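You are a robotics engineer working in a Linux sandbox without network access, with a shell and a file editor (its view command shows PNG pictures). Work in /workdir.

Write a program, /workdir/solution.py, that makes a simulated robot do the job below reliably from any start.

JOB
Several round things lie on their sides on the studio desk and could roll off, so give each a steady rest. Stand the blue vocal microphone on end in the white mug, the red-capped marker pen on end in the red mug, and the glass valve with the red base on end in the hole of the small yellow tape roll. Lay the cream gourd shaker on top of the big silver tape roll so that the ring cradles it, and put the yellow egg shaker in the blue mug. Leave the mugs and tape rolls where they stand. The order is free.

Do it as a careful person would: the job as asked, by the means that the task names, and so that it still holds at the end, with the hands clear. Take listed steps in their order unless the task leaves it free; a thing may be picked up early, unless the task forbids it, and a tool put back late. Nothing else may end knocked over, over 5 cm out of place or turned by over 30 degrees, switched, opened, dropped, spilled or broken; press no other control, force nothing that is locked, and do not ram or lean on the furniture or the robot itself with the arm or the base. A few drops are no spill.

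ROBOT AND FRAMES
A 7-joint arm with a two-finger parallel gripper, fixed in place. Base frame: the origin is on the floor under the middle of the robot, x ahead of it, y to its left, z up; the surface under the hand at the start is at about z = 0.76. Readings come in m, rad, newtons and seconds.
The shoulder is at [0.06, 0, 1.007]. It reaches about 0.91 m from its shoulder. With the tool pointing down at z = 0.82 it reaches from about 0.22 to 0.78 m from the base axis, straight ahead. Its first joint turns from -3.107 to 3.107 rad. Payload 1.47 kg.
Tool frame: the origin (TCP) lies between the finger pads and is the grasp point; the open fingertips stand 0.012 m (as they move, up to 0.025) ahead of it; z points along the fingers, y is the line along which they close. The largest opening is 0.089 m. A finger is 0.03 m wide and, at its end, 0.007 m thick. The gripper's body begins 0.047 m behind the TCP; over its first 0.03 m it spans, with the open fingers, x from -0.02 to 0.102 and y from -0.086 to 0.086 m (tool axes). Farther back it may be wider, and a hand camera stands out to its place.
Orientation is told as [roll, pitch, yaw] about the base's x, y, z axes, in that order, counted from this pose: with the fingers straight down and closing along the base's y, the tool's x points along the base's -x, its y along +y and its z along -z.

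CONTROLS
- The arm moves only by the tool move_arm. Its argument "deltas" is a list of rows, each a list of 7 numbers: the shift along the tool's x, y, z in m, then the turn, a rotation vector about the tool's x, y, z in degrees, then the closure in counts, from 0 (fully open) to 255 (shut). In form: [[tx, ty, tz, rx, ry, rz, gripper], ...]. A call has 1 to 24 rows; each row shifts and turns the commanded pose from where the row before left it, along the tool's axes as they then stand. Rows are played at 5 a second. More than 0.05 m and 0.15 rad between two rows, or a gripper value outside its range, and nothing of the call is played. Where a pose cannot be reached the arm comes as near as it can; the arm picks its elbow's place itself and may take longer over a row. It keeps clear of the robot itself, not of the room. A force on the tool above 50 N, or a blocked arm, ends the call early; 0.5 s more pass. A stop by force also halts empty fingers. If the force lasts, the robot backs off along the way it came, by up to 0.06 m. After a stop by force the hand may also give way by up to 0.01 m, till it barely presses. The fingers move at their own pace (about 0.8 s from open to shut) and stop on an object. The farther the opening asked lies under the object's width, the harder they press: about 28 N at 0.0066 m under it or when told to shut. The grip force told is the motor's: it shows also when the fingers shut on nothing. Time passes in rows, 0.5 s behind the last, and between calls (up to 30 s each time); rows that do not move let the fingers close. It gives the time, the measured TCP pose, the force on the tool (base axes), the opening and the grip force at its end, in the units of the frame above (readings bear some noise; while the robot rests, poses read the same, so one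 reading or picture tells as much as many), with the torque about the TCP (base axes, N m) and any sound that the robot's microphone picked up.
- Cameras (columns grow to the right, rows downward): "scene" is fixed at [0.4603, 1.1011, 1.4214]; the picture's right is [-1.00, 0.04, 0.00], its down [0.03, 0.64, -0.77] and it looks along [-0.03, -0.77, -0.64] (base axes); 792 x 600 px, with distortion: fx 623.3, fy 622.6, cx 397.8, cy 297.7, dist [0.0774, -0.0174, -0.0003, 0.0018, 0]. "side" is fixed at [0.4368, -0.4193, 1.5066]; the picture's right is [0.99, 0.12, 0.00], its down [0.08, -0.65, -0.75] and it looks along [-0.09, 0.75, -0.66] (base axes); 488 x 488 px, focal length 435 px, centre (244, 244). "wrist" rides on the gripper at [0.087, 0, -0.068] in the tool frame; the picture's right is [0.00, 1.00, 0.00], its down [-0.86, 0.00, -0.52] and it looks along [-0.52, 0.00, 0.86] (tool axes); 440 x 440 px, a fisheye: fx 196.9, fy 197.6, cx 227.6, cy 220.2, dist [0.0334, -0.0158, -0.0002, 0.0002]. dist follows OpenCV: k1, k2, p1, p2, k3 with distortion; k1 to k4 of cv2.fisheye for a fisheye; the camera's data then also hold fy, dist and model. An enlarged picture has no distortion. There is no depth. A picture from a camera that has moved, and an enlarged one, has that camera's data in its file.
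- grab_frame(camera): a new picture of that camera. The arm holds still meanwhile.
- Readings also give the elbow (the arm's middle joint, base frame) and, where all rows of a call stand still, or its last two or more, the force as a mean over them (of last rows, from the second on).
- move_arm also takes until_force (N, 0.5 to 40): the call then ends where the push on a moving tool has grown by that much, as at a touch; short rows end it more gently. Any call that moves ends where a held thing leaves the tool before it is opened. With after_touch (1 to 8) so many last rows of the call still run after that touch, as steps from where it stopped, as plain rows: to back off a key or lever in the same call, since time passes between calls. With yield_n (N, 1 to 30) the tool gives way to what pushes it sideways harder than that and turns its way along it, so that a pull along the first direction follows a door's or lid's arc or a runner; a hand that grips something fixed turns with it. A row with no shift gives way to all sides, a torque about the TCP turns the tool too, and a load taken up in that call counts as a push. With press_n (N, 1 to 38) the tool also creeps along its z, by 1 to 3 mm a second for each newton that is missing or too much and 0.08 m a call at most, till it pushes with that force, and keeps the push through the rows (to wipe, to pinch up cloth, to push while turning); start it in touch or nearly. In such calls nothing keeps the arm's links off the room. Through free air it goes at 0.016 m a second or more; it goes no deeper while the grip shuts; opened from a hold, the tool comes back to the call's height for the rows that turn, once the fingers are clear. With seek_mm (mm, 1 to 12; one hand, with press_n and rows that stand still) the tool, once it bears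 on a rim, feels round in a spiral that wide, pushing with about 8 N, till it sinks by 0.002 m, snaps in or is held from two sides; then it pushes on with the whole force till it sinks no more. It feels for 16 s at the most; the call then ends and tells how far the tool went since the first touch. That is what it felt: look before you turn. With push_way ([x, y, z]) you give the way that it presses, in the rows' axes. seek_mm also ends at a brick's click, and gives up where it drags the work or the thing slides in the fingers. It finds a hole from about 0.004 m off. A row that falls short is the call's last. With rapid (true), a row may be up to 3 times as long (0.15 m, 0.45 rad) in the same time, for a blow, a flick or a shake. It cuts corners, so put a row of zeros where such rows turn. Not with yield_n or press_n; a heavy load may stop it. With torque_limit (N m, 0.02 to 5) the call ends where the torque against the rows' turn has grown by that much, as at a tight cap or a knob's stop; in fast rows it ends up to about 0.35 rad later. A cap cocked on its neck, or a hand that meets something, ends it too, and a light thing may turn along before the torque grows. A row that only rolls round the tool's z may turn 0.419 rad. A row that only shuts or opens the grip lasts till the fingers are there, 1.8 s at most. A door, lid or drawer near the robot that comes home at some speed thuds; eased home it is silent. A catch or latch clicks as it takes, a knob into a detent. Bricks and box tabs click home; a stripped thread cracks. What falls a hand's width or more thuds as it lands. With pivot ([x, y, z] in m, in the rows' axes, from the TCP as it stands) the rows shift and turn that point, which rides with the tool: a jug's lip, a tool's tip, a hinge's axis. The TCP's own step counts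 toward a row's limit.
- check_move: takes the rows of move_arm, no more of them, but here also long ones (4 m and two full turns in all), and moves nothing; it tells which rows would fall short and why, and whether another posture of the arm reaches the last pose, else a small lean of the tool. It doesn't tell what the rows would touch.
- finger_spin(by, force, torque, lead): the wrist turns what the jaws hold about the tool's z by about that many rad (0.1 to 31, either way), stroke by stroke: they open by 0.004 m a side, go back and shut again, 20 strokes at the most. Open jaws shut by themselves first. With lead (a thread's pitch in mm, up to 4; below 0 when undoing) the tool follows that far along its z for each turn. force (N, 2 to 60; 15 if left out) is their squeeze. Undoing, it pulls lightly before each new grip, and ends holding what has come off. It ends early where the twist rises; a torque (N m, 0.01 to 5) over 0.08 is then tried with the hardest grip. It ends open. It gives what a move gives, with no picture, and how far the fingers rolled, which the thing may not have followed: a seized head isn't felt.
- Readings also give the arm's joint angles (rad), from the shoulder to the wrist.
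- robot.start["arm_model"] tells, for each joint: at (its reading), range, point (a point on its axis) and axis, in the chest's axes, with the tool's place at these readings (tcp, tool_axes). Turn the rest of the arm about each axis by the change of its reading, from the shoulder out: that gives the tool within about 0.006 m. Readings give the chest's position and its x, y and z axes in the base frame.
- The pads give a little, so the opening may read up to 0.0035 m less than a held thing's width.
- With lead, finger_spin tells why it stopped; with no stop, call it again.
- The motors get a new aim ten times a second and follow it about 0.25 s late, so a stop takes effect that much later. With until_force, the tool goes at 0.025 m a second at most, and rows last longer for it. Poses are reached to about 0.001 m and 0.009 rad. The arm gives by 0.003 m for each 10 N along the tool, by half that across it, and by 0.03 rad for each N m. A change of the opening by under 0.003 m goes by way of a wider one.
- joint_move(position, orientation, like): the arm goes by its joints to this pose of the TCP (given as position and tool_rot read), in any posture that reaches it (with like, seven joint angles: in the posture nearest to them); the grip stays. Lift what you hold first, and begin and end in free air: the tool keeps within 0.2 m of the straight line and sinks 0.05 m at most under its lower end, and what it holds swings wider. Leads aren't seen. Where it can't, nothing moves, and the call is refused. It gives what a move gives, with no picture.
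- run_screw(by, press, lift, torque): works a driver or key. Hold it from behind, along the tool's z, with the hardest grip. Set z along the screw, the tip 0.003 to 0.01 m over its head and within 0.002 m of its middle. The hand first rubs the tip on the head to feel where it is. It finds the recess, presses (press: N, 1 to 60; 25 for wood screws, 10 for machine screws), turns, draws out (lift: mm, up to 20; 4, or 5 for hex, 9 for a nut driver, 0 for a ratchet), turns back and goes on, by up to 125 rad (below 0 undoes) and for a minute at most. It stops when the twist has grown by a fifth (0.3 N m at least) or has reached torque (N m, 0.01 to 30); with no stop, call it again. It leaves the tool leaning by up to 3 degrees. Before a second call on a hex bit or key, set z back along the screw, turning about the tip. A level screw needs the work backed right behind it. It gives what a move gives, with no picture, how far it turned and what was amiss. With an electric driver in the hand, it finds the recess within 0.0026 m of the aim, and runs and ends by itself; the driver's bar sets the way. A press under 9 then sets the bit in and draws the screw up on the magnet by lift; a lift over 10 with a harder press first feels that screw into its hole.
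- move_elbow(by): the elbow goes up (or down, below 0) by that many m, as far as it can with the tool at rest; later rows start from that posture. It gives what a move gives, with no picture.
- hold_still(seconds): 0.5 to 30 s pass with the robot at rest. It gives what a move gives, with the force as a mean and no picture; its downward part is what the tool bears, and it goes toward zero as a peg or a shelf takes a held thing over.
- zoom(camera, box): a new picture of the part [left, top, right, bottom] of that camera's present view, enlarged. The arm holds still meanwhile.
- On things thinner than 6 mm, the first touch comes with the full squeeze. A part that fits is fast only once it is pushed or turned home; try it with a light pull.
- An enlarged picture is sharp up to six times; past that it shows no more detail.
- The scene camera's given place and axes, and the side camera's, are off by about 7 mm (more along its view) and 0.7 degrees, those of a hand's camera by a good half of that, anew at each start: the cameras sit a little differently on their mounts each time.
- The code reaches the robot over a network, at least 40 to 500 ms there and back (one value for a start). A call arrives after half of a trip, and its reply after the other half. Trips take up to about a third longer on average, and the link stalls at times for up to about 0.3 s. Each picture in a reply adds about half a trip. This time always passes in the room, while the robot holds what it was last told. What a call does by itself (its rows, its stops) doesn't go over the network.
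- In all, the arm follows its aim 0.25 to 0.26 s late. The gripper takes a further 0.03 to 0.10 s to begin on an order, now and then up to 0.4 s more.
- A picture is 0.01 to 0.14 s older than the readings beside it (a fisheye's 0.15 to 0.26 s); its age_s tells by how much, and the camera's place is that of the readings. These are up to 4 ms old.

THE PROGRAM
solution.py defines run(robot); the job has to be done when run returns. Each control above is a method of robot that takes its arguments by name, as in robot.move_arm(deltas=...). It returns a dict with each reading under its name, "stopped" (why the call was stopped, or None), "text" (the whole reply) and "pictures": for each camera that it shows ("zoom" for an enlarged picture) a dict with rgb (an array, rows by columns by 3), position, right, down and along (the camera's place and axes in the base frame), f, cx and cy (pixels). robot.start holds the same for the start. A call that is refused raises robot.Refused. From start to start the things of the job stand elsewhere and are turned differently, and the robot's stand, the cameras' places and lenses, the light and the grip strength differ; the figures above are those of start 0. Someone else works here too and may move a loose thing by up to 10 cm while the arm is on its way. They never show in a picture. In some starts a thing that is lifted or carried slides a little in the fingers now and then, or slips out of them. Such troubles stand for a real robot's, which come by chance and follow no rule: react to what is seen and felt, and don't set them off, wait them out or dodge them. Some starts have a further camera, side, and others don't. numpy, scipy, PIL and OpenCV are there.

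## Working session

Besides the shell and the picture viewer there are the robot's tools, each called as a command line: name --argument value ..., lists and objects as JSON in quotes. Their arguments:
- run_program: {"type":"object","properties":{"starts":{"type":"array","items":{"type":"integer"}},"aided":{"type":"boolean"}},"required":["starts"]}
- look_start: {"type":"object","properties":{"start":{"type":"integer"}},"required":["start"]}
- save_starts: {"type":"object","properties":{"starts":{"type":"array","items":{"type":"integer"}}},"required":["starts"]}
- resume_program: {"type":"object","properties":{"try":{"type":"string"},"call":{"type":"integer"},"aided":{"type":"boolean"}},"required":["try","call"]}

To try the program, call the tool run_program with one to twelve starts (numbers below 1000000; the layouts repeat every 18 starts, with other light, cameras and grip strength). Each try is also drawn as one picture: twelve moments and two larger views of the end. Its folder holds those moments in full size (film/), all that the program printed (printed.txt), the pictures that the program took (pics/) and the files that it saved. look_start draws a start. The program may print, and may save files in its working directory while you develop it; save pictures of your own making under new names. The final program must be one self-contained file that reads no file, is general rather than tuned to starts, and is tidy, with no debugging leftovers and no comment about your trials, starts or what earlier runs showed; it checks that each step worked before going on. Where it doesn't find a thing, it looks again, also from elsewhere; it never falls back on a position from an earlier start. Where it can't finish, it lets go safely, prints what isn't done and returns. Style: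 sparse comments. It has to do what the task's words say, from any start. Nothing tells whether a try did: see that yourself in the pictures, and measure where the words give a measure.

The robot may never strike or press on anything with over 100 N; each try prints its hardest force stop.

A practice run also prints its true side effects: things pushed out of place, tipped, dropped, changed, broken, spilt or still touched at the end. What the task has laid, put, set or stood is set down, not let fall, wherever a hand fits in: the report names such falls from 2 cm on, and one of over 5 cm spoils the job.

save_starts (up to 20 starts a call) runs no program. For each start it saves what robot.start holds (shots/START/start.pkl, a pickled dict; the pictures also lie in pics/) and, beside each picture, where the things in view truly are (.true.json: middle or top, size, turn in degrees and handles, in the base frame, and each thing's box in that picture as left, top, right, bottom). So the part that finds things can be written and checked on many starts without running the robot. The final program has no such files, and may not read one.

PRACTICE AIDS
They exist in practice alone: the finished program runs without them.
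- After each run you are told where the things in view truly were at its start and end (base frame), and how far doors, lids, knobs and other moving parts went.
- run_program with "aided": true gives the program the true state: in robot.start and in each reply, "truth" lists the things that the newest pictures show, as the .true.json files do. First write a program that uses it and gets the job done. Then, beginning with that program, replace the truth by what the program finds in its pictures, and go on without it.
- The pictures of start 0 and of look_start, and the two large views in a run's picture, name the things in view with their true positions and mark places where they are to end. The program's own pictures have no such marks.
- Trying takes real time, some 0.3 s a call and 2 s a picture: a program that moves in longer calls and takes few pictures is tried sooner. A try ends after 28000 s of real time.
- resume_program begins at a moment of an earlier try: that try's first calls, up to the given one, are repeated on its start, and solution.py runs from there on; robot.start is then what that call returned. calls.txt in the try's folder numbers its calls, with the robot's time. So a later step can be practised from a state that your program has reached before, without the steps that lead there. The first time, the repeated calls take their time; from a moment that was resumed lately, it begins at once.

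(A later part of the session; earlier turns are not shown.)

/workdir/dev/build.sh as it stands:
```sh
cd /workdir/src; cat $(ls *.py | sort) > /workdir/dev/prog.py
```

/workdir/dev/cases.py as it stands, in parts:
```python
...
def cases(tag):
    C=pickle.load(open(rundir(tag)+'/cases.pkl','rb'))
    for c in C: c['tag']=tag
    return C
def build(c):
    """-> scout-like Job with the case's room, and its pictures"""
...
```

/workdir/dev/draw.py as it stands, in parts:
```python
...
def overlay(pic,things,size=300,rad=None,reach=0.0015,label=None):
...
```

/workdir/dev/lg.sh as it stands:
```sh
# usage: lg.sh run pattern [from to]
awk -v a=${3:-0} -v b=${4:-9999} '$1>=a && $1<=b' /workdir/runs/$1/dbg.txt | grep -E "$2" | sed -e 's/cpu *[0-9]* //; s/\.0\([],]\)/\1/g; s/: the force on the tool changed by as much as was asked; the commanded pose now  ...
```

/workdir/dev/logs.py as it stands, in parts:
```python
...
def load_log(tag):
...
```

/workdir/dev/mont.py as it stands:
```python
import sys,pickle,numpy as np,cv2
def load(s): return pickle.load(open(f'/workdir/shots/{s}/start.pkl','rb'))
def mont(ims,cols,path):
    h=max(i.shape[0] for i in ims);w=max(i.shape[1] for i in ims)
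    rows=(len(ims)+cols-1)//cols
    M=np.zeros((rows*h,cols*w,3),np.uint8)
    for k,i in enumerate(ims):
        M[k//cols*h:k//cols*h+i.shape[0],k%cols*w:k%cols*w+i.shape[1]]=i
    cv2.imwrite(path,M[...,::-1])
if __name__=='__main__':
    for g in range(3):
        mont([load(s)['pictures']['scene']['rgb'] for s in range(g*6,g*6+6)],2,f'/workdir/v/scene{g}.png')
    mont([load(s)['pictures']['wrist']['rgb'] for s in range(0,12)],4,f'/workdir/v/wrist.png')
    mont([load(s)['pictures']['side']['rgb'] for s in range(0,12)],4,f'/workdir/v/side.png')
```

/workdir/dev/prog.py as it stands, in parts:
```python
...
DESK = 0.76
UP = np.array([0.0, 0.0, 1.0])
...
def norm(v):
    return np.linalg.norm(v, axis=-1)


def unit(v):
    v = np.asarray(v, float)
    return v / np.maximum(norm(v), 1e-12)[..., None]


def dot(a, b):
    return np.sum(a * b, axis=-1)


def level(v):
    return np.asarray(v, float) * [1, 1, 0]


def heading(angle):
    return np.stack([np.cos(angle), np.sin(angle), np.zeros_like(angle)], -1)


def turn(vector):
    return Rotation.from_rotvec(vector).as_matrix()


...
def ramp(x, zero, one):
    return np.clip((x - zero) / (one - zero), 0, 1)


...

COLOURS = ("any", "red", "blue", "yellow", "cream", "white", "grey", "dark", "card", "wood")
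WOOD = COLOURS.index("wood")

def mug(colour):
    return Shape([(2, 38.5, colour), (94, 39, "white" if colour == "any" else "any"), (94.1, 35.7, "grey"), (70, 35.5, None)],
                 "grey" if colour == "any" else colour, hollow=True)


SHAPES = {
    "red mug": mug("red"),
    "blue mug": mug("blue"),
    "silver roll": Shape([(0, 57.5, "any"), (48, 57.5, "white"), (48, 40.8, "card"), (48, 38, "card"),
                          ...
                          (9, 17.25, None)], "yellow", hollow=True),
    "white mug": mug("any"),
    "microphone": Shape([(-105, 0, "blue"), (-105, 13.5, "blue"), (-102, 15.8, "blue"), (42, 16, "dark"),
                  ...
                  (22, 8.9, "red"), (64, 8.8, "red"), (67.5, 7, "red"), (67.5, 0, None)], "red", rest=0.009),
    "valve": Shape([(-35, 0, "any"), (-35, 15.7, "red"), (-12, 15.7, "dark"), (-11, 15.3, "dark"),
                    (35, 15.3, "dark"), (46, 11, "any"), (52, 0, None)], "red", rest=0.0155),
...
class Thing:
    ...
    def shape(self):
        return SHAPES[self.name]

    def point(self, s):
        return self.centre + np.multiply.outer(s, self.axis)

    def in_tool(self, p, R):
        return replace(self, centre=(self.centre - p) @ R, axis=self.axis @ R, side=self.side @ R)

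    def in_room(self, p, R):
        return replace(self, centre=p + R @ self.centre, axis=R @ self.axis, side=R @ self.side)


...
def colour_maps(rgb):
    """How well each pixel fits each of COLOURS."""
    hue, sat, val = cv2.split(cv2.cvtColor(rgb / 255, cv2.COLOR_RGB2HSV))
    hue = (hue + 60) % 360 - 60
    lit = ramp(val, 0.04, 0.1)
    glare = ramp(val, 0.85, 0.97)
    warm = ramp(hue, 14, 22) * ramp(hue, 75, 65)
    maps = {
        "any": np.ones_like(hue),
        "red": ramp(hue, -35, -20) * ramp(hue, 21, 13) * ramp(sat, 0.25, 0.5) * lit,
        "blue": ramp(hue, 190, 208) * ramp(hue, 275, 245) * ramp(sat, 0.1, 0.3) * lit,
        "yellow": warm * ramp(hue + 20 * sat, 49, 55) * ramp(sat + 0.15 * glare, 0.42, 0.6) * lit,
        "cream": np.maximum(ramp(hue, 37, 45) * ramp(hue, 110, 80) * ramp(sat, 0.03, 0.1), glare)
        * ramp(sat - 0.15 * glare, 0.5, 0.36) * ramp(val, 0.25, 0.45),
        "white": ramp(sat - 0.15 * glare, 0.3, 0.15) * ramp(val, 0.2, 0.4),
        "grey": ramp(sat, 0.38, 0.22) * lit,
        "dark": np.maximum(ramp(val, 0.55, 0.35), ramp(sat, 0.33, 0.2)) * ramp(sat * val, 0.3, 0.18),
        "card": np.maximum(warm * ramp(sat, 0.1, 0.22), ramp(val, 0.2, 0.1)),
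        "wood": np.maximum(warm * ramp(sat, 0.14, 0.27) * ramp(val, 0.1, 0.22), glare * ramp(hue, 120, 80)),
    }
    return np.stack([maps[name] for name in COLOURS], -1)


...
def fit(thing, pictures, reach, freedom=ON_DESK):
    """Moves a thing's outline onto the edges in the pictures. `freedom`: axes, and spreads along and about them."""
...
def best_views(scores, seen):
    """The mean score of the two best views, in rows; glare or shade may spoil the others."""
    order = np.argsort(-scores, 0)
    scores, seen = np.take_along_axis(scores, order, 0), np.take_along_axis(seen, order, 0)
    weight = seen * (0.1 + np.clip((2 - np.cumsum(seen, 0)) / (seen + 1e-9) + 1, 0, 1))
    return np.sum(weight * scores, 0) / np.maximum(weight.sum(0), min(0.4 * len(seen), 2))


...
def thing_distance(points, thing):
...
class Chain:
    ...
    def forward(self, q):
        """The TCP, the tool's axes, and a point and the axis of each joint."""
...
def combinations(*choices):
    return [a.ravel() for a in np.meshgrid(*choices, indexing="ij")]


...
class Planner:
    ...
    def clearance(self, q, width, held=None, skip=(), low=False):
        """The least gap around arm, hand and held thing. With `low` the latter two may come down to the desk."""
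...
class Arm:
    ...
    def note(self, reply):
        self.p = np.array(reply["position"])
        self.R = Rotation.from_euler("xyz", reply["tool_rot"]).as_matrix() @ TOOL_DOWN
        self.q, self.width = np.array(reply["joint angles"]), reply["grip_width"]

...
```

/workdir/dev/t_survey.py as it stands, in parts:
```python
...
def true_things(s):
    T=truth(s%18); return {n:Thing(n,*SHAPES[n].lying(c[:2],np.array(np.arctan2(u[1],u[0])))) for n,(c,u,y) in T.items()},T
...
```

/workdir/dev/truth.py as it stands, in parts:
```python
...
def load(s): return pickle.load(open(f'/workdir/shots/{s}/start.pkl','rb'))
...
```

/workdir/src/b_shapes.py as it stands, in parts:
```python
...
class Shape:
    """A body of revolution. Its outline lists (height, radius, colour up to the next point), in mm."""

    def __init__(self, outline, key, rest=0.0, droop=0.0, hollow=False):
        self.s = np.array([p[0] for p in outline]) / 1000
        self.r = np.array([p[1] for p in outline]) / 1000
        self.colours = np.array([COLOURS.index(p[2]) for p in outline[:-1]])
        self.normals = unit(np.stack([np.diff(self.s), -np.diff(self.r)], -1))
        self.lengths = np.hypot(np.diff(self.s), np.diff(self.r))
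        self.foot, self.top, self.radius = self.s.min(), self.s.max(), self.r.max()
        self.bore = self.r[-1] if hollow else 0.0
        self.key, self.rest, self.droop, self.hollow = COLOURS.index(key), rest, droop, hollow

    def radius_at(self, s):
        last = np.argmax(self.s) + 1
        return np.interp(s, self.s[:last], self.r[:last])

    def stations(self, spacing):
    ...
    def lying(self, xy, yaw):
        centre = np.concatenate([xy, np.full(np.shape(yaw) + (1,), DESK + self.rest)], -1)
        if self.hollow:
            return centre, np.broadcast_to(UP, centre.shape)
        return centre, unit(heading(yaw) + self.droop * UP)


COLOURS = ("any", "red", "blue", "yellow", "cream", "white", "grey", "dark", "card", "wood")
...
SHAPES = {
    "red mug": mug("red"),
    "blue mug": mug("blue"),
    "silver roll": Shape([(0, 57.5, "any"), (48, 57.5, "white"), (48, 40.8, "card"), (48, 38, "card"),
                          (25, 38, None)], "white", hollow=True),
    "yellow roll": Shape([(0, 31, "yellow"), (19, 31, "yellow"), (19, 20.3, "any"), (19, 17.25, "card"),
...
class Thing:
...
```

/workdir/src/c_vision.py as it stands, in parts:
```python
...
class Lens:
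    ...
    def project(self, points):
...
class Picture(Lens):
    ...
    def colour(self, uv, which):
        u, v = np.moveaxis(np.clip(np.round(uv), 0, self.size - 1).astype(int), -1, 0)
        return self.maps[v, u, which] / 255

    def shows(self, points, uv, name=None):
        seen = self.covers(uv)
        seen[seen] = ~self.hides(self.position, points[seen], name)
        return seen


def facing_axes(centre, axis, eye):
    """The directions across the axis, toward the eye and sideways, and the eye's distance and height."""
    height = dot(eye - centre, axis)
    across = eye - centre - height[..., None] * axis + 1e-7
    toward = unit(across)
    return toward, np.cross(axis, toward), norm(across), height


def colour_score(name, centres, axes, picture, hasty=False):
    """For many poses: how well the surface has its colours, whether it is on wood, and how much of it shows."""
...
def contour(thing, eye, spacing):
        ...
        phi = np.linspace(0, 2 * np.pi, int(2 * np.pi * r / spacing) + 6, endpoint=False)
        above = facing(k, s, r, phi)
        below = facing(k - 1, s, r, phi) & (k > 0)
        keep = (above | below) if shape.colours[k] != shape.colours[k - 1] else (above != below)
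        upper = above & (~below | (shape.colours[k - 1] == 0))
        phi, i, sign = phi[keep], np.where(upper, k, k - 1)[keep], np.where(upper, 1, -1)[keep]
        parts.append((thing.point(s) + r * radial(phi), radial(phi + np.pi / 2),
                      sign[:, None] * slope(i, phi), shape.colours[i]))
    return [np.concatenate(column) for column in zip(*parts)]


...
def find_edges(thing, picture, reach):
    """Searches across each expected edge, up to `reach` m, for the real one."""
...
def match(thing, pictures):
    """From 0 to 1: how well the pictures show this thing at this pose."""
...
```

```bash
cd /workdir; sh dev/lg.sh 015_start7 'choose|TROUB|carry|picked|freed|lower|find valve' 100 400 | head -30; echo; sh dev/lg.sh 015_start11 'choose|TROUB|carry|picked|freed|lower' 44 75;  sh dev/lg.sh 015_start11 'gourd' 76 400 | head; echo;  sh dev/lg.sh 015_start5 '.' 17 60 | head -30; sh dev/lg.sh 015_start3 'egg' 17 60; sh dev/lg.sh 015_start13 'pen' 17 100 | head -5
```

```text
106  246.1s picked microphone w33.6 [21.9,-0,19]
107  246.1s travel TROUBLE it found no way there; nothing moved
107  246.1s carry TROUBLE it found no way there; nothing moved
109  253.6s carry layings cost1.4 tilt17 to go [1,-0,-0] w33.6 [0.9,0.2,0,2.3,-0.4,0.4,0.9]
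112  254.8s carry layings cost1.4 tilt17 to go [-2,-0,-2] w33.6 [0.9,0.2,0,2.3,-0.4,0.4,0.9]
116  264.8s lower short 2.2 [0.1,0.1,-2.6] stopped in row 11
119  269.4s freed
119  269.4s choose valve final cost3.9 tilt16 pitch-0 s18 w55 [0.9,0.3,0,2,-0.3,1,-2.4]
125  293.3s find valve n2 True 0.50 at [424,328] err[4,2,0] yaw -160/-160 elev -0/tilt0 z[0.76,0.791]
129  302.8s picked valve w29.5 [-17.8,0,17.9]
129  302.8s carry TROUBLE no way to put the valve down
132  315.8s carry layings cost1.4 tilt16 to go [-0,-1,0] w29.5 [0.3,0.5,-0,1.7,-0.2,1.1,-2.4]
135  317.0s carry TROUBLE no way to put the valve down
138  330.1s freed
143  334.9s find valve n3 False None
146  334.9s find valve n3 False None
154  355.4s find valve n4 False None
157  355.4s find valve n3 False None
165  380.6s find valve n4 True 0.49 at [619,84] err[3,2,1] yaw 154/158 elev -0/tilt0 z[0.76,0.791]
176  399.5s choose microphone final cost0.3 tilt29 pitch30 s29 w56 [1,0.1,0,2.3,-0.9,0.5,1.4]
181  414.3s find valve n2 False 0.49 at [619,84] err[3,2,1] yaw 154/158 elev -0/tilt0 z[0.76,0.791]
185  425.1s picked microphone w33.6 [18.9,0,24.4]
187  433.5s carry placings cost0.1 tilt60 to go [-0,-0,0] w33.2 [0.6,0.7,-0,1.3,-1.2,0.8,-1.5]
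191  434.8s carry placings cost0.1 tilt60 to go [-4,1,1] w33.2 [0.7,0.7,-0,1.3,-1.2,0.8,-1.5]
194  447.8s lower short 1.1 [0.2,-0.1,-1.7] stopped in row 14
200  453.8s choose valve final cost0.7 tilt30 pitch30 s23 w55 [0.2,0.2,0,2.3,-1,0.4,1.5]
206  465.7s find valve n2 False 0.49 at [619,84] err[3,2,1] yaw 154/158 elev -0/tilt0 z[0.76,0.791]
209  465.7s find valve n3 False 0.49 at [619,84] err[3,2,1] yaw 154/158 elev -0/tilt0 z[0.76,0.791]
215  474.7s find valve n3 False 0.49 at [619,84] err[3,2,1] yaw 154/158 elev -0/tilt0 z[0.76,0.791]
218  474.7s find valve n3 False 0.49 at [619,84] err[3,2,1] yaw 154/158 elev -0/tilt0 z[0.76,0.791]

 55  143.0s picked gourd w73.2 [20.3,-0,18.5]
 55  143.0s carry TROUBLE no way to put the gourd down
 56  154.7s carry TROUBLE no way to put the gourd down
 59  170.7s freed
 59  170.7s travel TROUBLE no clear way
 59  170.7s seek_out TROUBLE no clear way
 59  170.7s choose pen final cost0.0 tilt20 pitch20 s53 w42 [1.2,0.5,-0,1.8,-0.2,0.5,0.6]
 71  201.3s picked pen w20.0 [42.9,-0,39]
 74  208.6s carry placings cost0.4 tilt70 to go [0,0,-1] w20.0 [1.3,0.4,-0,1.8,-0.7,2,-0.6]
152  335.4s find gourd n3 True 0.60 at [765,51] err[1,-1,0] yaw 3/-177 elev -0/tilt0 z[0.76,0.83]
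152  335.4s sought ('gourd',)
152  335.4s choose gourd final cost5.5 tilt54 pitch-50 s-29 w89 [1.1,0.8,-1,2.2,-0,-0.4,0.4]
159  374.6s find gourd n2 True 0.50 at [764,51] err[0,-1,-0] yaw 3/-177 elev -0/tilt0 z[0.76,0.83]
163  384.7s picked gourd w76.0 [13.7,0,23.9]
172  398.9s gauge gourd 0.28 [0.37,0.22,0.15] moved [1.3,0.2,-1] 2.2deg err[0,-0,2] yaw -85/95 elev -2/tilt0 z[0.84,0.911] w76.0
187  419.3s at_rest gourd n2 True 0.47 off[2,-3,83] err[-0,-0,1] yaw -83/98 elev -1/tilt2 z[0.804,0.879]
196  429.6s at_rest gourd n3 True 0.61 off[2,-2,84] err[-0,1,2] yaw -82/98 elev 1/tilt2 z[0.804,0.879]

 22   70.6s find egg n2 True 0.71 at [357,125] err[-1,0,0] yaw 161/159 elev 0/tilt0 z[0.76,0.803]
 22   70.6s find gourd n2 False 0.53 at [648,-505] err[-0,-3,0] yaw 75/-107 elev -0/tilt0 z[0.76,0.83]
 26   80.5s picked egg w39.8 [4.8,0,16.1]
 27   82.3s   stopped: the held thing left the tool; the commanded pose is now the measured one [1.3,-0.7,1]
 27   82.3s travel TROUBLE the held thing left the tool; the commanded pose is now the measured one
 27   82.3s carry TROUBLE the held thing left the tool; the commanded pose is now the measured one
 30   89.4s freed
 35   94.0s find egg n3 True 0.87 at [338,134] err[0,1,1] yaw 163/166 elev -0/tilt36 z[0.751,0.812]
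 35   94.0s sought ('egg',)
 35   94.0s choose gourd final cost1.4 tilt21 pitch20 s2 w89 [-0.6,1,-0,0.9,-0.3,1,-1.7]
 40  114.7s find gourd n2 False 0.53 at [648,-505] err[-0,-3,0] yaw 75/-107 elev -0/tilt0 z[0.76,0.83]
 43  114.7s find gourd n3 False 0.53 at [648,-505] err[-0,-3,0] yaw 75/-107 elev -0/tilt0 z[0.76,0.83]
 48  122.8s find gourd n3 True 0.52 at [648,-505] err[0,-3,0] yaw 75/-107 elev 0/tilt0 z[0.76,0.83]
 48  122.8s sought ('gourd',)
 48  122.8s choose gourd final cost1.5 tilt21 pitch20 s2 w89 [-0.6,1,-0,0.9,-0.3,1,-1.7]
 53  142.4s find gourd n2 False 0.52 at [648,-505] err[0,-3,0] yaw 75/-107 elev 0/tilt0 z[0.76,0.83]
 56  142.4s find gourd n3 False 0.52 at [648,-505] err[0,-3,0] yaw 75/-107 elev 0/tilt0 z[0.76,0.83]
 21   63.3s find egg n2 True 0.80 at [197,315] err[1,-1,1] yaw -128/-129 elev -0/tilt0 z[0.76,0.803]
 26   73.9s pick_up TROUBLE the fingers missed the egg
 33   95.3s find egg n2 True 0.83 at [244,251] err[-1,-1,0] yaw -126/-127 elev -0/tilt0 z[0.76,0.803]
 46  120.4s choose pen final cost0.4 tilt10 pitch10 s50 w42 [1,0.2,0,2.1,-0.1,0.6,0.3]
 51  129.2s find pen n2 True 0.68 at [393,484] err[2,-2,-0] yaw -136/-135 elev 0/tilt0 z[0.76,0.778]
 57  139.5s pick_up TROUBLE the fingers missed the pen
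 64  155.7s find pen n2 True 0.73 at [328,549] err[2,-1,1] yaw -149/-148 elev 0/tilt54 z[0.754,0.782]
```

```bash
cd /workdir; export OPENBLAS_NUM_THREADS=1; python - <<'E'
import sys; sys.path.insert(0,'dev')
from cases import *
from t_survey import true_things
for s,i in [(2,148),(5,122),(7,107)]:
    tag=f'015_start{s}'; c=[c for c in cases(tag) if c['call']<i][-1]; job,pics=build(c); L=load_log(tag)
    r=L[i-2][2]; job.arm.note(r); held=job.room.things['microphone'].in_tool(job.arm.p,job.arm.R)
    q0=np.array(L[i-1][2]['joint angles']); q1=np.array(L[i][1]['like']); q=np.linspace(q0,q1,11)
    TT,T=true_things(s); job.room.things={n:t for n,t in TT.items() if t.shape.hollow or n in 'gourd valve'}; job.room.handles={n:heading(np.radians(T[n][2])) for n in T if 'mug' in n}
    print(s,'clear',np.round(1000*job.planner.clearance(q,0.033,held,['microphone'])))
    p,R=job.arm.chain.forward(q)[:2]
    print('  tail z',np.round(1000*np.array([held.in_room(a,b).point(-.105)[2] for a,b in zip(p,R)])),'tcp z',np.round(1000*p[:,2]))
import glob
for tag in ['014_start0','014_start1']+[f'015_start{s}' for s in (2,3,5,7,11,13)]:
    L=load_log(tag); out=[]
    for i,(n,a,r) in enumerate(L):
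        if n=='joint_move':
            prev=next(x[2] for x in L[i-1::-1] if isinstance(x[2],dict) and 'grip_width' in x[2])
            if 0.032<prev['grip_width']<0.036: out.append((i,isinstance(r,dict),round(prev['position'][2],3),round(a['position'][2],3),np.round(np.array(a['like'])-prev['joint angles'],1).tolist()))
    print(tag,out)
E
python -c "
import sys; sys.path.insert(0,'/workdir/dev')
from mont import *; import glob
f=sorted(glob.glob('/workdir/runs/015_start5/pics/*scene.png')); ims=[cv2.imread(x)[...,::-1] for x in (f[0],f[3])]
f=sorted(glob.glob('/workdir/runs/015_start13/pics/*scene.png')); ims+=[cv2.imread(f[0])[...,::-1],cv2.imread('/workdir/runs/015_start13/pics/000_side.png')[...,::-1]]
mont(ims,2,'/workdir/v/a.png')"
```

```text
2 clear [30. 40. 48. 55. 49. 47. 56. 58. 58. 52. 53.]
  tail z [807. 815. 822. 828. 834. 840. 847. 857. 869. 886. 906.] tcp z [ 823.  835.  849.  864.  881.  899.  919.  942.  967.  994. 1023.]
5 clear [ 28.  31.  37.  47.  45.  58.  75.  91. 106. 119. 133.]
  tail z [ 803.  826.  852.  879.  907.  934.  959.  983. 1003. 1020. 1034.] tcp z [ 820.  835.  851.  867.  885.  903.  923.  943.  964.  986. 1009.]
7 clear [30. 40. 36. 33. 33. 37. 48. 65. 89. 99. 92.]
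  tail z [805. 815. 824. 832. 838. 846. 854. 865. 880. 898. 920.] tcp z [ 822.  835.  850.  866.  884.  904.  926.  950.  978. 1007. 1039.]
014_start0 [(130, True, 0.823, 1.035, [-0.2, -0.1, 0.0, -0.2, -1.0, 0.2, -1.1]), (131, True, 1.035, 1.006, [0.1, 0.3, -0.0, -0.2, -0.4, 0.0, -0.1])]
014_start1 [(107, True, 0.826, 1.045, [-0.2, -0.1, -0.0, -0.3, -0.4, 0.2, 2.1]), (108, True, 1.046, 1.009, [-0.1, 0.1, 0.0, 0.0, -0.2, -0.1, 0.9])]
015_start2 [(148, False, 0.822, 1.023, [-0.1, -0.1, 0.0, -0.3, 1.1, 0.3, 0.9]), (150, True, 0.822, 0.843, [-0.3, -0.6, 0.0, 0.8, -0.3, -0.0, 1.0])]
015_start3 [(92, True, 0.824, 1.003, [0.1, -0.1, 0.0, -0.3, -1.1, 0.7, -0.5]), (93, True, 1.004, 1.031, [-0.0, 0.1, -0.0, 0.0, -0.4, 0.0, -0.1]), (94, True, 1.031, 1.005, [-0.1, 0.0, 0.0, 0.0, -0.0, -0.1, 0.0])]
015_start5 [(122, False, 0.821, 1.009, [-0.0, -0.1, 0.0, -0.0, -0.7, 0.1, -2.0]), (124, True, 0.821, 0.914, [-0.1, -0.2, 0.0, 0.1, 0.1, 0.1, -0.8]), (125, True, 0.915, 0.843, [0.2, -0.7, 0.0, 1.3, 0.3, -0.7, -1.9]), (288, True, 0.823, 1.026, [-0.2, 0.4, -0.1, -0.8, -1.7, 0.5, -1.0]), (289, True, 1.025, 1.002, [-0.1, 0.3, -0.0, -0.4, 0.0, -0.1, -0.1])]
015_start7 [(107, False, 0.822, 1.039, [0.1, 0.1, 0.0, -0.6, -1.0, 0.6, -1.1]), (109, True, 0.823, 0.842, [0.2, -0.5, 0.0, 0.7, -0.4, -0.1, 1.0]), (186, True, 0.826, 1.051, [-0.3, 0.2, 0.0, -0.8, -0.1, 0.3, -2.4]), (187, True, 1.051, 1.008, [0.0, 0.2, -0.1, -0.2, -0.2, 0.0, -0.5])]
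015_start11 [(98, True, 0.822, 1.038, [-0.1, -0.0, 0.0, -0.4, -0.8, 0.5, -1.6]), (99, True, 1.037, 1.006, [-0.0, 0.2, -0.0, -0.0, -0.4, 0.0, -0.3])]
015_start13 [(70, True, 0.823, 0.882, [0.1, -0.2, -0.0, 0.1, -0.5, 0.3, 0.6]), (71, True, 0.882, 1.04, [0.2, -0.0, -0.1, 0.3, -1.5, 0.4, 1.7]), (72, True, 1.039, 0.999, [-0.1, 0.1, -0.0, -0.1, -0.1, -0.1, 0.0])]
```

View /workdir/v/a.png

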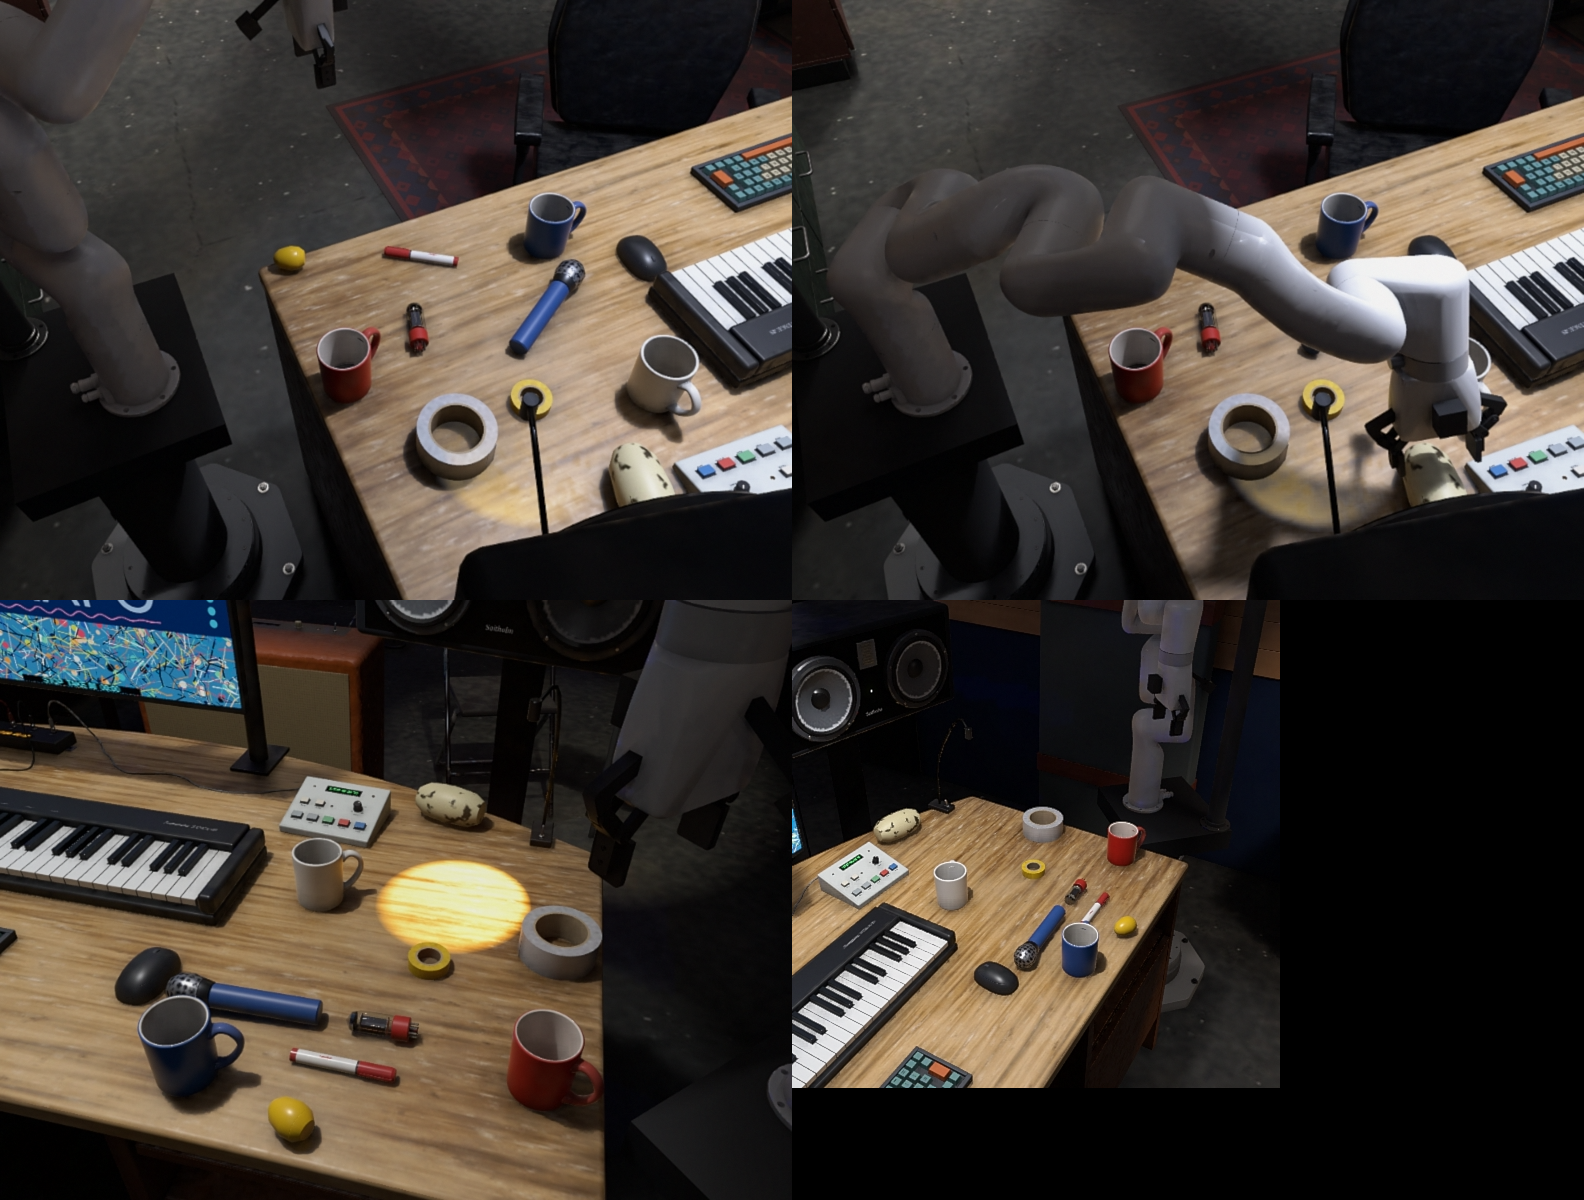

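```bash
cd /workdir; export OPENBLAS_NUM_THREADS=1; cat >> dev/cases.py <<'E'
import glob
def tags(*runs): return sorted(os.path.basename(d) for r in runs for d in glob.glob(f'/workdir/runs/{r}_*') if os.path.exists(d+'/cases.pkl'))
def true_thing(c):
    """The true pose in a case, where the truth entry determines it."""
    t,n=c['truth'],c['name']
    if not t: return None
    m=np.array(t['centre'],float); y=np.radians(t['yaw']); sh=SHAPES[n]; z0,z1=t['foot_top_z']
    if 'mug' in n: return Thing(n,level(m-0.019*heading(y))+DESK*UP,UP)
    if sh.hollow: return Thing(n,level(m)+DESK*UP,UP)
    if abs(m[2]-DESK-sh.rest)<0.005: return Thing(n,*sh.lying(m[:2],np.array(y-(0 if n in('gourd','pen') else np.pi/2))))
    if n=='valve' and abs(t['tilt']-90)<2 and z1-z0>0.094: return Thing(n,m+[0,0,0.0003],UP)
E
python - <<'E'
def sub(f,a,b):
    s=open(f).read(); assert s.count(a)==1,(f,a,s.count(a)); open(f,'w').write(s.replace(a,b))
B='src/b_shapes.py'
sub(B,'''    """A body of revolution. Its outline lists (height, radius, colour up to the next point), in mm."""

    def __init__(self, outline, key, rest=0.0, droop=0.0, hollow=False):
''','''    """A body of revolution. Its outline lists (height, radius, colour up to the next point), in mm.

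    `glass` is the radius of a clear envelope around it.
    """

    def __init__(self, outline, key, rest=0.0, droop=0.0, hollow=False, glass=0.0):
''')
sub(B,'''self.droop, self.hollow = COLOURS.index(key), rest, droop, hollow

    def radius_at(self, s):
        last = np.argmax(self.s) + 1
        return np.interp(s, self.s[:last], self.r[:last])
''','''self.droop, self.hollow, self.glass = COLOURS.index(key), rest, droop, hollow, glass

    def opaque_at(self, s):
        last = np.argmax(self.s) + 1
        return np.interp(s, self.s[:last], self.r[:last], left=0, right=0)

    def radius_at(self, s):
        return np.maximum(self.opaque_at(s), self.glass)
''')
sub('src/c_vision.py','''    return [np.concatenate(column) for column in zip(*parts)]
''','''    columns = [np.concatenate(column) for column in zip(*parts)]
    if shape.hollow:
        return columns
    rays = columns[0][:, None] + np.geomspace(0.004, 0.12, 12)[:, None] * unit(eye - columns[0])[:, None]
    s = dot(rays - thing.centre, thing.axis)
    clear = np.all(norm(rays - thing.point(s)) > shape.opaque_at(s) - 0.001, 1)
    return [column[clear] for column in columns]
''')
E
sh dev/build.sh; cat > /tmp/valve.py <<'E'
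import sys; sys.path.insert(0,'/workdir/dev')
from cases import *
D=[]
for tag in tags('014','015'):
    k=0
    for c in cases(tag):
        if c['name']=='valve' and (c['res'] or c['kind']=='rest'):
            t=true_thing(c)
            if t and k<5:
                job,pics=build(c); k+=1
                D+=[(t,p) for p in pics if norm(t.centre-p.position)/p.focal[0]<0.0011 and colour_score('valve',t.centre[None],t.axis[None],p)[2][0]>0.5]
print(len(D))
def shape(x):
    b0,b1,rb,p0,p1,rp,r3,s4,r4,s5,r5,top=x
    return Shape([(b0,0,'any'),(b0,rb,'red'),(b1,rb,'any'),(b1+.1,rp,'any'),(p0,rp,'dark'),(p1,rp,'dark'),(p1+.1,r3,'dark'),(s4,r4,'dark'),(s5,r5,'dark'),(top,0,None)],'red',rest=.0155,glass=.0153)
def E(t,p):
    e=find_edges(t,p,0.0015)
    return 0 if not e else np.mean(np.exp(-0.5*(e.offsets/(0.0005+0.6*e.pixel))**2)*ramp(e.strength,0.15,0.55))
print('old',np.mean([E(t,p) for t,p in D]),np.mean([match(t,[p]) for t,p in D]))
def f(x):
    SHAPES['valve']=shape(x); return np.mean([E(t,p) for t,p in D])
x=np.array([-35,-12,15.7,-2,28,8,12.5,38,13,45,9,48.]); best=f(x); print(best)
for step in (2,2,1,1,.5):
    for i in range(len(x)):
        for d in (step,-step):
            y=x.copy(); y[i]+=d; v=f(y)
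            if v>best: x,best=y,v; break
    print(round(best,3),x.tolist(),flush=True)
f(x); print(np.mean([match(t,[p]) for t,p in D]))
sel=sorted(D,key=lambda d:norm(d[0].centre-d[1].position)/d[1].focal[0])[:36:3]
mont([overlay(p,[t],260) for t,p in sel],6,'/workdir/v/a.png')
E
cat > /tmp/mugs.py <<'E'
import sys; sys.path.insert(0,'/workdir/dev')
from cases import *
from t_survey import true_things
for tag in tags('014','015'):
    TT,T=true_things(int(tag.split('start')[1])); c=[c for c in cases(tag) if c['name']=='egg'][0]; job,pics=build(c); job.room.things=TT
    for n in ('blue mug','white mug'):
        out=[]
        for p in pics:
            th=TT[n]; toward,side,_,_=facing_axes(th.centre,UP,p.position); z,phi=combinations(np.linspace(.02,.085,6),np.radians([-45,-30,-15,0,15,30,45]))
            P=th.centre+z[:,None]*UP+0.039*(np.outer(np.cos(phi),toward)+np.outer(np.sin(phi),side)); uv=p.project(P); ok=p.shows(P,uv,n)
            if ok.sum()>10:
                u,v=np.round(uv[ok]).astype(int).T; out.append(f"{p.label[:2]} {np.median(p.rgb[v,u],0).astype(int).tolist()} {p.colour(uv[ok],COLOURS.index('blue')).mean():.1f}".replace(', ',','))
        print(tag[-2:],n[:1],' | '.join(out))
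E
(python /tmp/valve.py > /tmp/valve.txt 2>&1 &  python /tmp/mugs.py; wait); cat /tmp/valve.txt
```

```text
t0 b wr [42,43,58] 0.6 | sc [31,34,47] 0.7 | si [20,26,45] 1.0
t0 w wr [110,90,69] 0.0 | wr [113,93,75] 0.0 | sc [111,106,105] 0.0 | si [78,66,49] 0.0
t1 b wr [53,49,50] 0.1 | wr [41,41,50] 0.4 | wr [28,34,50] 0.8 | sc [62,60,76] 0.6 | si [49,45,46] 0.2
t1 w wr [131,109,83] 0.0 | wr [120,100,73] 0.0 | wr [111,89,60] 0.0 | sc [132,120,107] 0.0 | si [116,107,95] 0.0
11 b wr [54,46,48] 0.1 | wr [49,47,60] 0.4 | wr [32,35,51] 0.8 | sc [59,66,96] 0.9 | si [18,20,29] 0.8
11 w wr [137,118,96] 0.0 | wr [134,103,76] 0.0 | wr [117,89,60] 0.0 | sc [158,149,136] 0.0 | si [74,61,45] 0.0
13 b wr [72,61,66] 0.4 | wr [37,38,56] 0.9 | wr [31,39,61] 0.9 | sc [18,20,25] 0.5 | si [27,38,68] 0.9
13 w wr [154,119,87] 0.0 | wr [145,111,80] 0.0 | wr [137,107,76] 0.0 | sc [85,65,48] 0.0 | si [140,130,122] 0.0
t2 b wr [54,51,53] 0.1 | wr [48,47,55] 0.2 | wr [35,37,51] 0.8 | sc [39,39,50] 0.7 | si [22,23,32] 0.7
t2 w wr [146,123,88] 0.0 | wr [119,95,66] 0.0 | sc [113,105,93] 0.0 | si [110,86,64] 0.0
t3 b wr [49,47,68] 0.7 | wr [64,60,75] 0.7 | wr [82,73,75] 0.0 | sc [37,47,79] 0.9 | si [30,30,41] 0.7
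t3 w wr [142,107,69] 0.0 | wr [184,156,108] 0.0 | wr [190,152,112] 0.0 | sc [143,131,121] 0.0 | si [135,114,95] 0.0
t5 b wr [43,44,57] 0.6 | wr [62,58,59] 0.3 | wr [33,36,51] 0.7 | sc [22,26,38] 0.9 | si [91,88,111] 0.5
t5 w wr [130,108,85] 0.0 | wr [131,110,89] 0.0 | wr [122,98,73] 0.0 | sc [85,71,55] 0.0 | si [156,148,146] 0.0
t7 b wr [61,53,55] 0.1 | wr [47,44,54] 0.4 | wr [35,38,51] 0.7 | sc [34,38,45] 0.7 | si [32,47,85] 1.0
t7 w wr [153,120,89] 0.0 | wr [136,108,82] 0.0 | wr [129,103,73] 0.0 | sc [128,118,106] 0.0 | si [142,139,131] 0.0
27
old 0.4883324737902523 0.363494135523996
0.5889147469837194
0.603 [-35.0, -14.0, 15.7, -2.0, 28.0, 8.0, 12.5, 36.0, 13.0, 45.0, 9.0, 50.0]
0.603 [-35.0, -14.0, 15.7, -2.0, 28.0, 8.0, 12.5, 36.0, 13.0, 45.0, 9.0, 50.0]
0.606 [-35.0, -14.0, 15.7, -3.0, 28.0, 8.0, 11.5, 36.0, 13.0, 44.0, 9.0, 50.0]
0.606 [-35.0, -14.0, 15.7, -3.0, 27.0, 8.0, 11.5, 36.0, 13.0, 44.0, 9.0, 50.0]
0.615 [-35.5, -13.5, 15.2, -2.5, 27.0, 8.0, 11.5, 36.0, 13.0, 44.0, 9.5, 50.0]
0.48064748883682074
```

View /workdir/v/a.png

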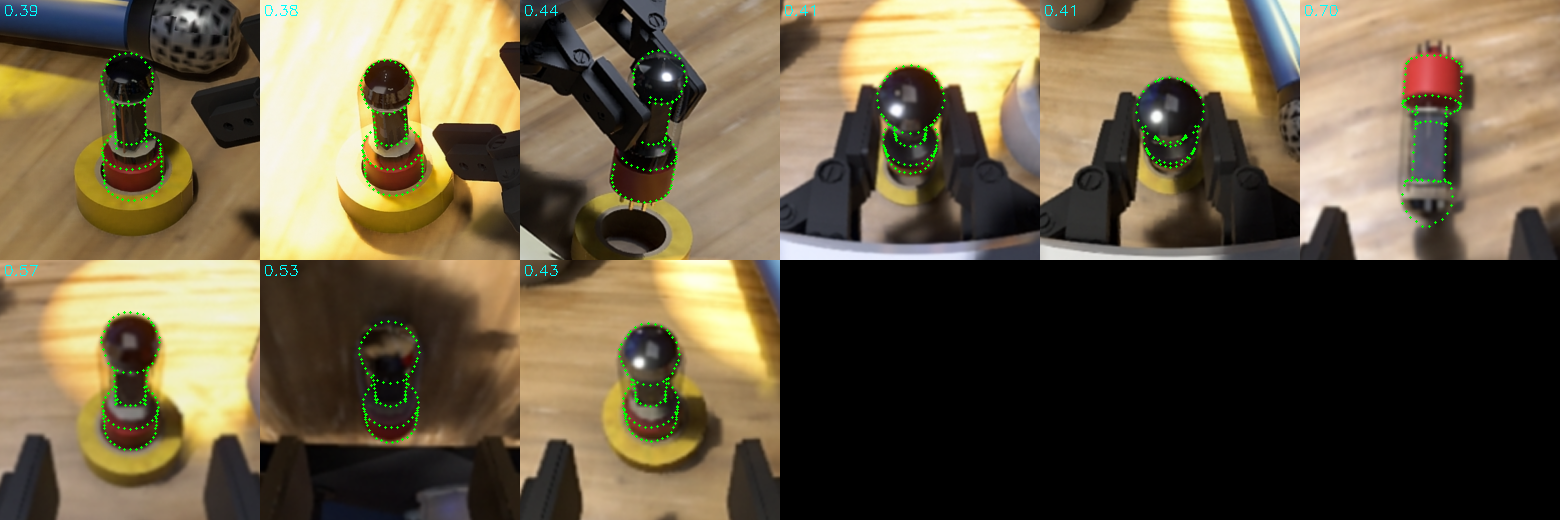

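```bash
cd /workdir; export OPENBLAS_NUM_THREADS=1; cat > dev/ed.py <<'E'
def sub(f,a,b):
    f='/workdir/src/'+f; s=open(f).read(); assert s.count(a)==1,(f,a,s.count(a)); open(f,'w').write(s.replace(a,b))
def cut(f,start,end,new):
    """replaces from `start` up to (not including) `end`"""
    f='/workdir/src/'+f; s=open(f).read(); assert s.count(start)==1,(f,start,s.count(start)); i=s.index(start); j=s.index(end,i+1) if end else len(s); open(f,'w').write(s[:i]+new+s[j:])
B,C,D,E,F,G,H,J='b_shapes.py c_vision.py d_room.py e_body.py f_plan.py g_arm.py h_eyes.py i_job.py'.split()
E
python - <<'X'
import sys; sys.path.insert(0,'dev')
from ed import *
cut(B,'    "valve": Shape(','}','''    "valve": Shape([(-35.5, 0, "any"), (-35.5, 15.4, "red"), (-13.5, 15.4, "any"), (-13.4, 8, "any"), (-2.5, 8, "dark"),
                    (27, 8, "dark"), (27.1, 11.5, "dark"), (36, 13, "dark"), (44, 9.5, "dark"), (49, 0, None)],
                   "red", rest=0.0155, glass=0.0153),
''')
sub(B,'"red", "blue", "yellow", "cream", "white",','"red", "blue", "navy", "yellow", "cream", "white", "pale",')
cut(B,'def mug(','SHAPES','''def mug(glaze, rim, key):
    return Shape([(2, 38.5, glaze), (94, 39, rim), (94.1, 35.7, "grey"), (70, 35.5, None)], key, hollow=True)


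''')
sub(B,'mug("red")','mug("red", "any", "red")'); sub(B,'mug("blue")','mug("navy", "any", "navy")'); sub(B,'mug("any")','mug("pale", "white", "grey")')
sub(C,'''    return np.stack([maps[name] for name in COLOURS], -1)
''','''    cool = ramp(rgb[..., 2] / (rgb[..., 0] + 1), 0.8, 0.95) * ramp(val, 0.42, 0.3) * ramp(val, 0.06, 0.14)
    maps["navy"] = np.maximum(maps["blue"], 0.7 * cool)
    maps["pale"] = ramp(val, 0.18, 0.32) * (1 - np.maximum(maps["navy"], maps["red"]))
    return np.stack([maps[name] for name in COLOURS], -1)
''')
X
sh dev/build.sh; cat > dev/t_scores.py <<'E'
import sys; sys.path.insert(0,'/workdir/dev')
from cases import *
rng=np.random.default_rng(0)
def parts(t,pics):
    out=[]
    for p in pics:
        col,_,seen=colour_score(t.name,t.centre[None],t.axis[None],p); e=find_edges(t,p,0.0015)
        out.append((np.mean(np.exp(-0.5*(e.offsets/(0.0005+0.6*e.pixel))**2)*ramp(e.strength,0.15,0.55)),col[0],seen[0],e.pixel) if e else (0,0,0,1))
    return np.array(out)
R=[]
for tag in sys.argv[2:]:
    count={}
    for c in cases(tag):
        if c['kind']!='find' or c['call']<=10: continue
        t=true_thing(c); n=c['name']; key=(n,c['res'],len(c['pics'])); count[key]=count.get(key,0)+1
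        if not t or count[key]>2: continue
        job,pics=build(c); job.room.things={k:v for k,v in job.room.things.items() if k==n or norm(v.centre-t.centre)>0.02}
        f=fit(t,pics,0.004); R.append((tag,c['call'],n,1,norm(f.centre-t.centre),parts(f,pics)))
        for k in range(3):
            for _ in range(50):
                d=rng.uniform(0.03,0.1)*heading(np.array(rng.uniform(0,7))); g=replace(t,centre=t.centre+d,axis=turn(rng.normal(0,.2)*UP)@t.axis)
                if min(thing_distance(g.centre[None]+0.005*UP,o)[0] for o in job.room.things.values() if o.name!=n)>t.shape.radius: break
            f=fit(g,pics,0.004); R.append((tag,c['call'],n,0,norm(f.centre-t.centre),parts(f,pics)))
pickle.dump(R,open(sys.argv[1],'wb'))
E
(python dev/t_scores.py /tmp/s1.pkl 014_start0 015_start2 015_start3 015_start11 & python dev/t_scores.py /tmp/s2.pkl 014_start1 015_start5 015_start7 015_start13; wait); cat > /tmp/an.py <<'E'
import sys; sys.path.insert(0,'/workdir/dev')
from prog import *; import pickle
R=pickle.load(open('/tmp/s1.pkl','rb'))+pickle.load(open('/tmp/s2.pkl','rb'))
def cur(P,pw=.5): return float(best_views(P[:,0]*P[:,1]**pw*(P[:,2]>.15),P[:,2]*(P[:,2]>.15)))
def mx(P,pw): return float(np.max(P[:,0]*P[:,1]**pw*ramp(P[:,2],0.1,0.6)))
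for lab,f in [('cur',cur),('cur.25',lambda P:cur(P,.25)),('max.5',lambda P:mx(P,.5)),('max.25',lambda P:mx(P,.25)),('mix',lambda P:(mx(P,.33)+cur(P,.33))/2)]:
    print(lab)
    out=[]
    for n in SHAPES:
        pos=sorted(f(r[5]) for r in R if r[2]==n and r[3] and r[5][:,2].sum()>.5); neg=sorted(f(r[5]) for r in R if r[2]==n and not r[3] and r[4]>.02)
        out.append(f"{n[:6]} +{pos[0]:.2f},{pos[1]:.2f},{np.median(pos):.2f} -{neg[-1]:.2f},{neg[-2]:.2f}")
    print('  ',' | '.join(out))
E
python /tmp/an.py
```

```text
cur
   red mu +0.09,0.27,0.50 -0.10,0.09 | blue m +0.37,0.38,0.44 -0.09,0.08 | silver +0.16,0.17,0.38 -0.05,0.05 | yellow +0.06,0.07,0.45 -0.11,0.09 | white  +0.36,0.40,0.49 -0.10,0.10 | microp +0.21,0.22,0.49 -0.09,0.04 | gourd +0.22,0.23,0.32 -0.21,0.15 | egg +0.68,0.69,0.75 -0.08,0.08 | pen +0.15,0.15,0.69 -0.15,0.06 | valve +0.14,0.17,0.62 -0.12,0.12
cur.25
   red mu +0.23,0.41,0.56 -0.15,0.13 | blue m +0.42,0.45,0.49 -0.13,0.12 | silver +0.28,0.30,0.48 -0.08,0.07 | yellow +0.18,0.19,0.54 -0.14,0.13 | white  +0.47,0.49,0.56 -0.13,0.13 | microp +0.33,0.33,0.57 -0.13,0.13 | gourd +0.25,0.29,0.38 -0.24,0.19 | egg +0.69,0.70,0.75 -0.11,0.10 | pen +0.24,0.24,0.71 -0.24,0.12 | valve +0.25,0.27,0.64 -0.18,0.16
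max.5
   red mu +0.10,0.36,0.55 -0.19,0.15 | blue m +0.39,0.42,0.49 -0.14,0.14 | silver +0.19,0.21,0.47 -0.08,0.08 | yellow +0.06,0.07,0.53 -0.15,0.14 | white  +0.41,0.42,0.66 -0.15,0.14 | microp +0.23,0.25,0.58 -0.16,0.07 | gourd +0.22,0.23,0.39 -0.23,0.17 | egg +0.70,0.71,0.79 -0.11,0.09 | pen +0.15,0.15,0.74 -0.16,0.07 | valve +0.15,0.20,0.64 -0.16,0.12
max.25
   red mu +0.27,0.36,0.61 -0.23,0.20 | blue m +0.44,0.46,0.54 -0.19,0.19 | silver +0.34,0.36,0.58 -0.12,0.10 | yellow +0.18,0.19,0.64 -0.17,0.16 | white  +0.49,0.51,0.69 -0.20,0.18 | microp +0.34,0.34,0.67 -0.20,0.13 | gourd +0.25,0.28,0.43 -0.25,0.20 | egg +0.71,0.71,0.80 -0.15,0.13 | pen +0.24,0.24,0.75 -0.26,0.14 | valve +0.26,0.31,0.67 -0.21,0.16
mix
   red mu +0.18,0.36,0.56 -0.17,0.15 | blue m +0.42,0.43,0.50 -0.14,0.13 | silver +0.26,0.28,0.48 -0.08,0.07 | yellow +0.13,0.14,0.56 -0.14,0.13 | white  +0.45,0.47,0.61 -0.14,0.14 | microp +0.30,0.30,0.59 -0.15,0.09 | gourd +0.24,0.27,0.39 -0.24,0.18 | egg +0.70,0.71,0.77 -0.11,0.11 | pen +0.21,0.21,0.72 -0.21,0.10 | valve +0.22,0.25,0.65 -0.18,0.13
```

```bash
cd /workdir; export OPENBLAS_NUM_THREADS=1; cat > /tmp/low.py <<'E'
import sys; sys.path.insert(0,'/workdir/dev')
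from cases import *
R=pickle.load(open('/tmp/s1.pkl','rb'))+pickle.load(open('/tmp/s2.pkl','rb'))
def cur(P,pw=.5): return float(best_views(P[:,0]*P[:,1]**pw*(P[:,2]>.15),P[:,2]*(P[:,2]>.15)))
low=sorted([r for r in R if r[3] and r[5][:,2].sum()>.5],key=lambda r:cur(r[5])); ims=[]; got=set()
for tag,call,n,_,e,P in low:
    if (tag,n) in got: continue
    got.add((tag,n)); c=[c for c in cases(tag) if c['call']==call and c['name']==n and c['kind']=='find'][-1]; job,pics=build(c); t=fit(true_thing(c),pics,.004)
    for k in np.argsort(-P[:,2])[:2]: ims.append(overlay(pics[k],[t],240,label=f'{tag[9:]}/{call} {pics[k].label} E{P[k,0]:.2f} c{P[k,1]:.2f}'))
    if len(ims)>=24: break
mont(ims,6,'/workdir/v/a.png')
E
python /tmp/low.py
```

```text
(no output)
```

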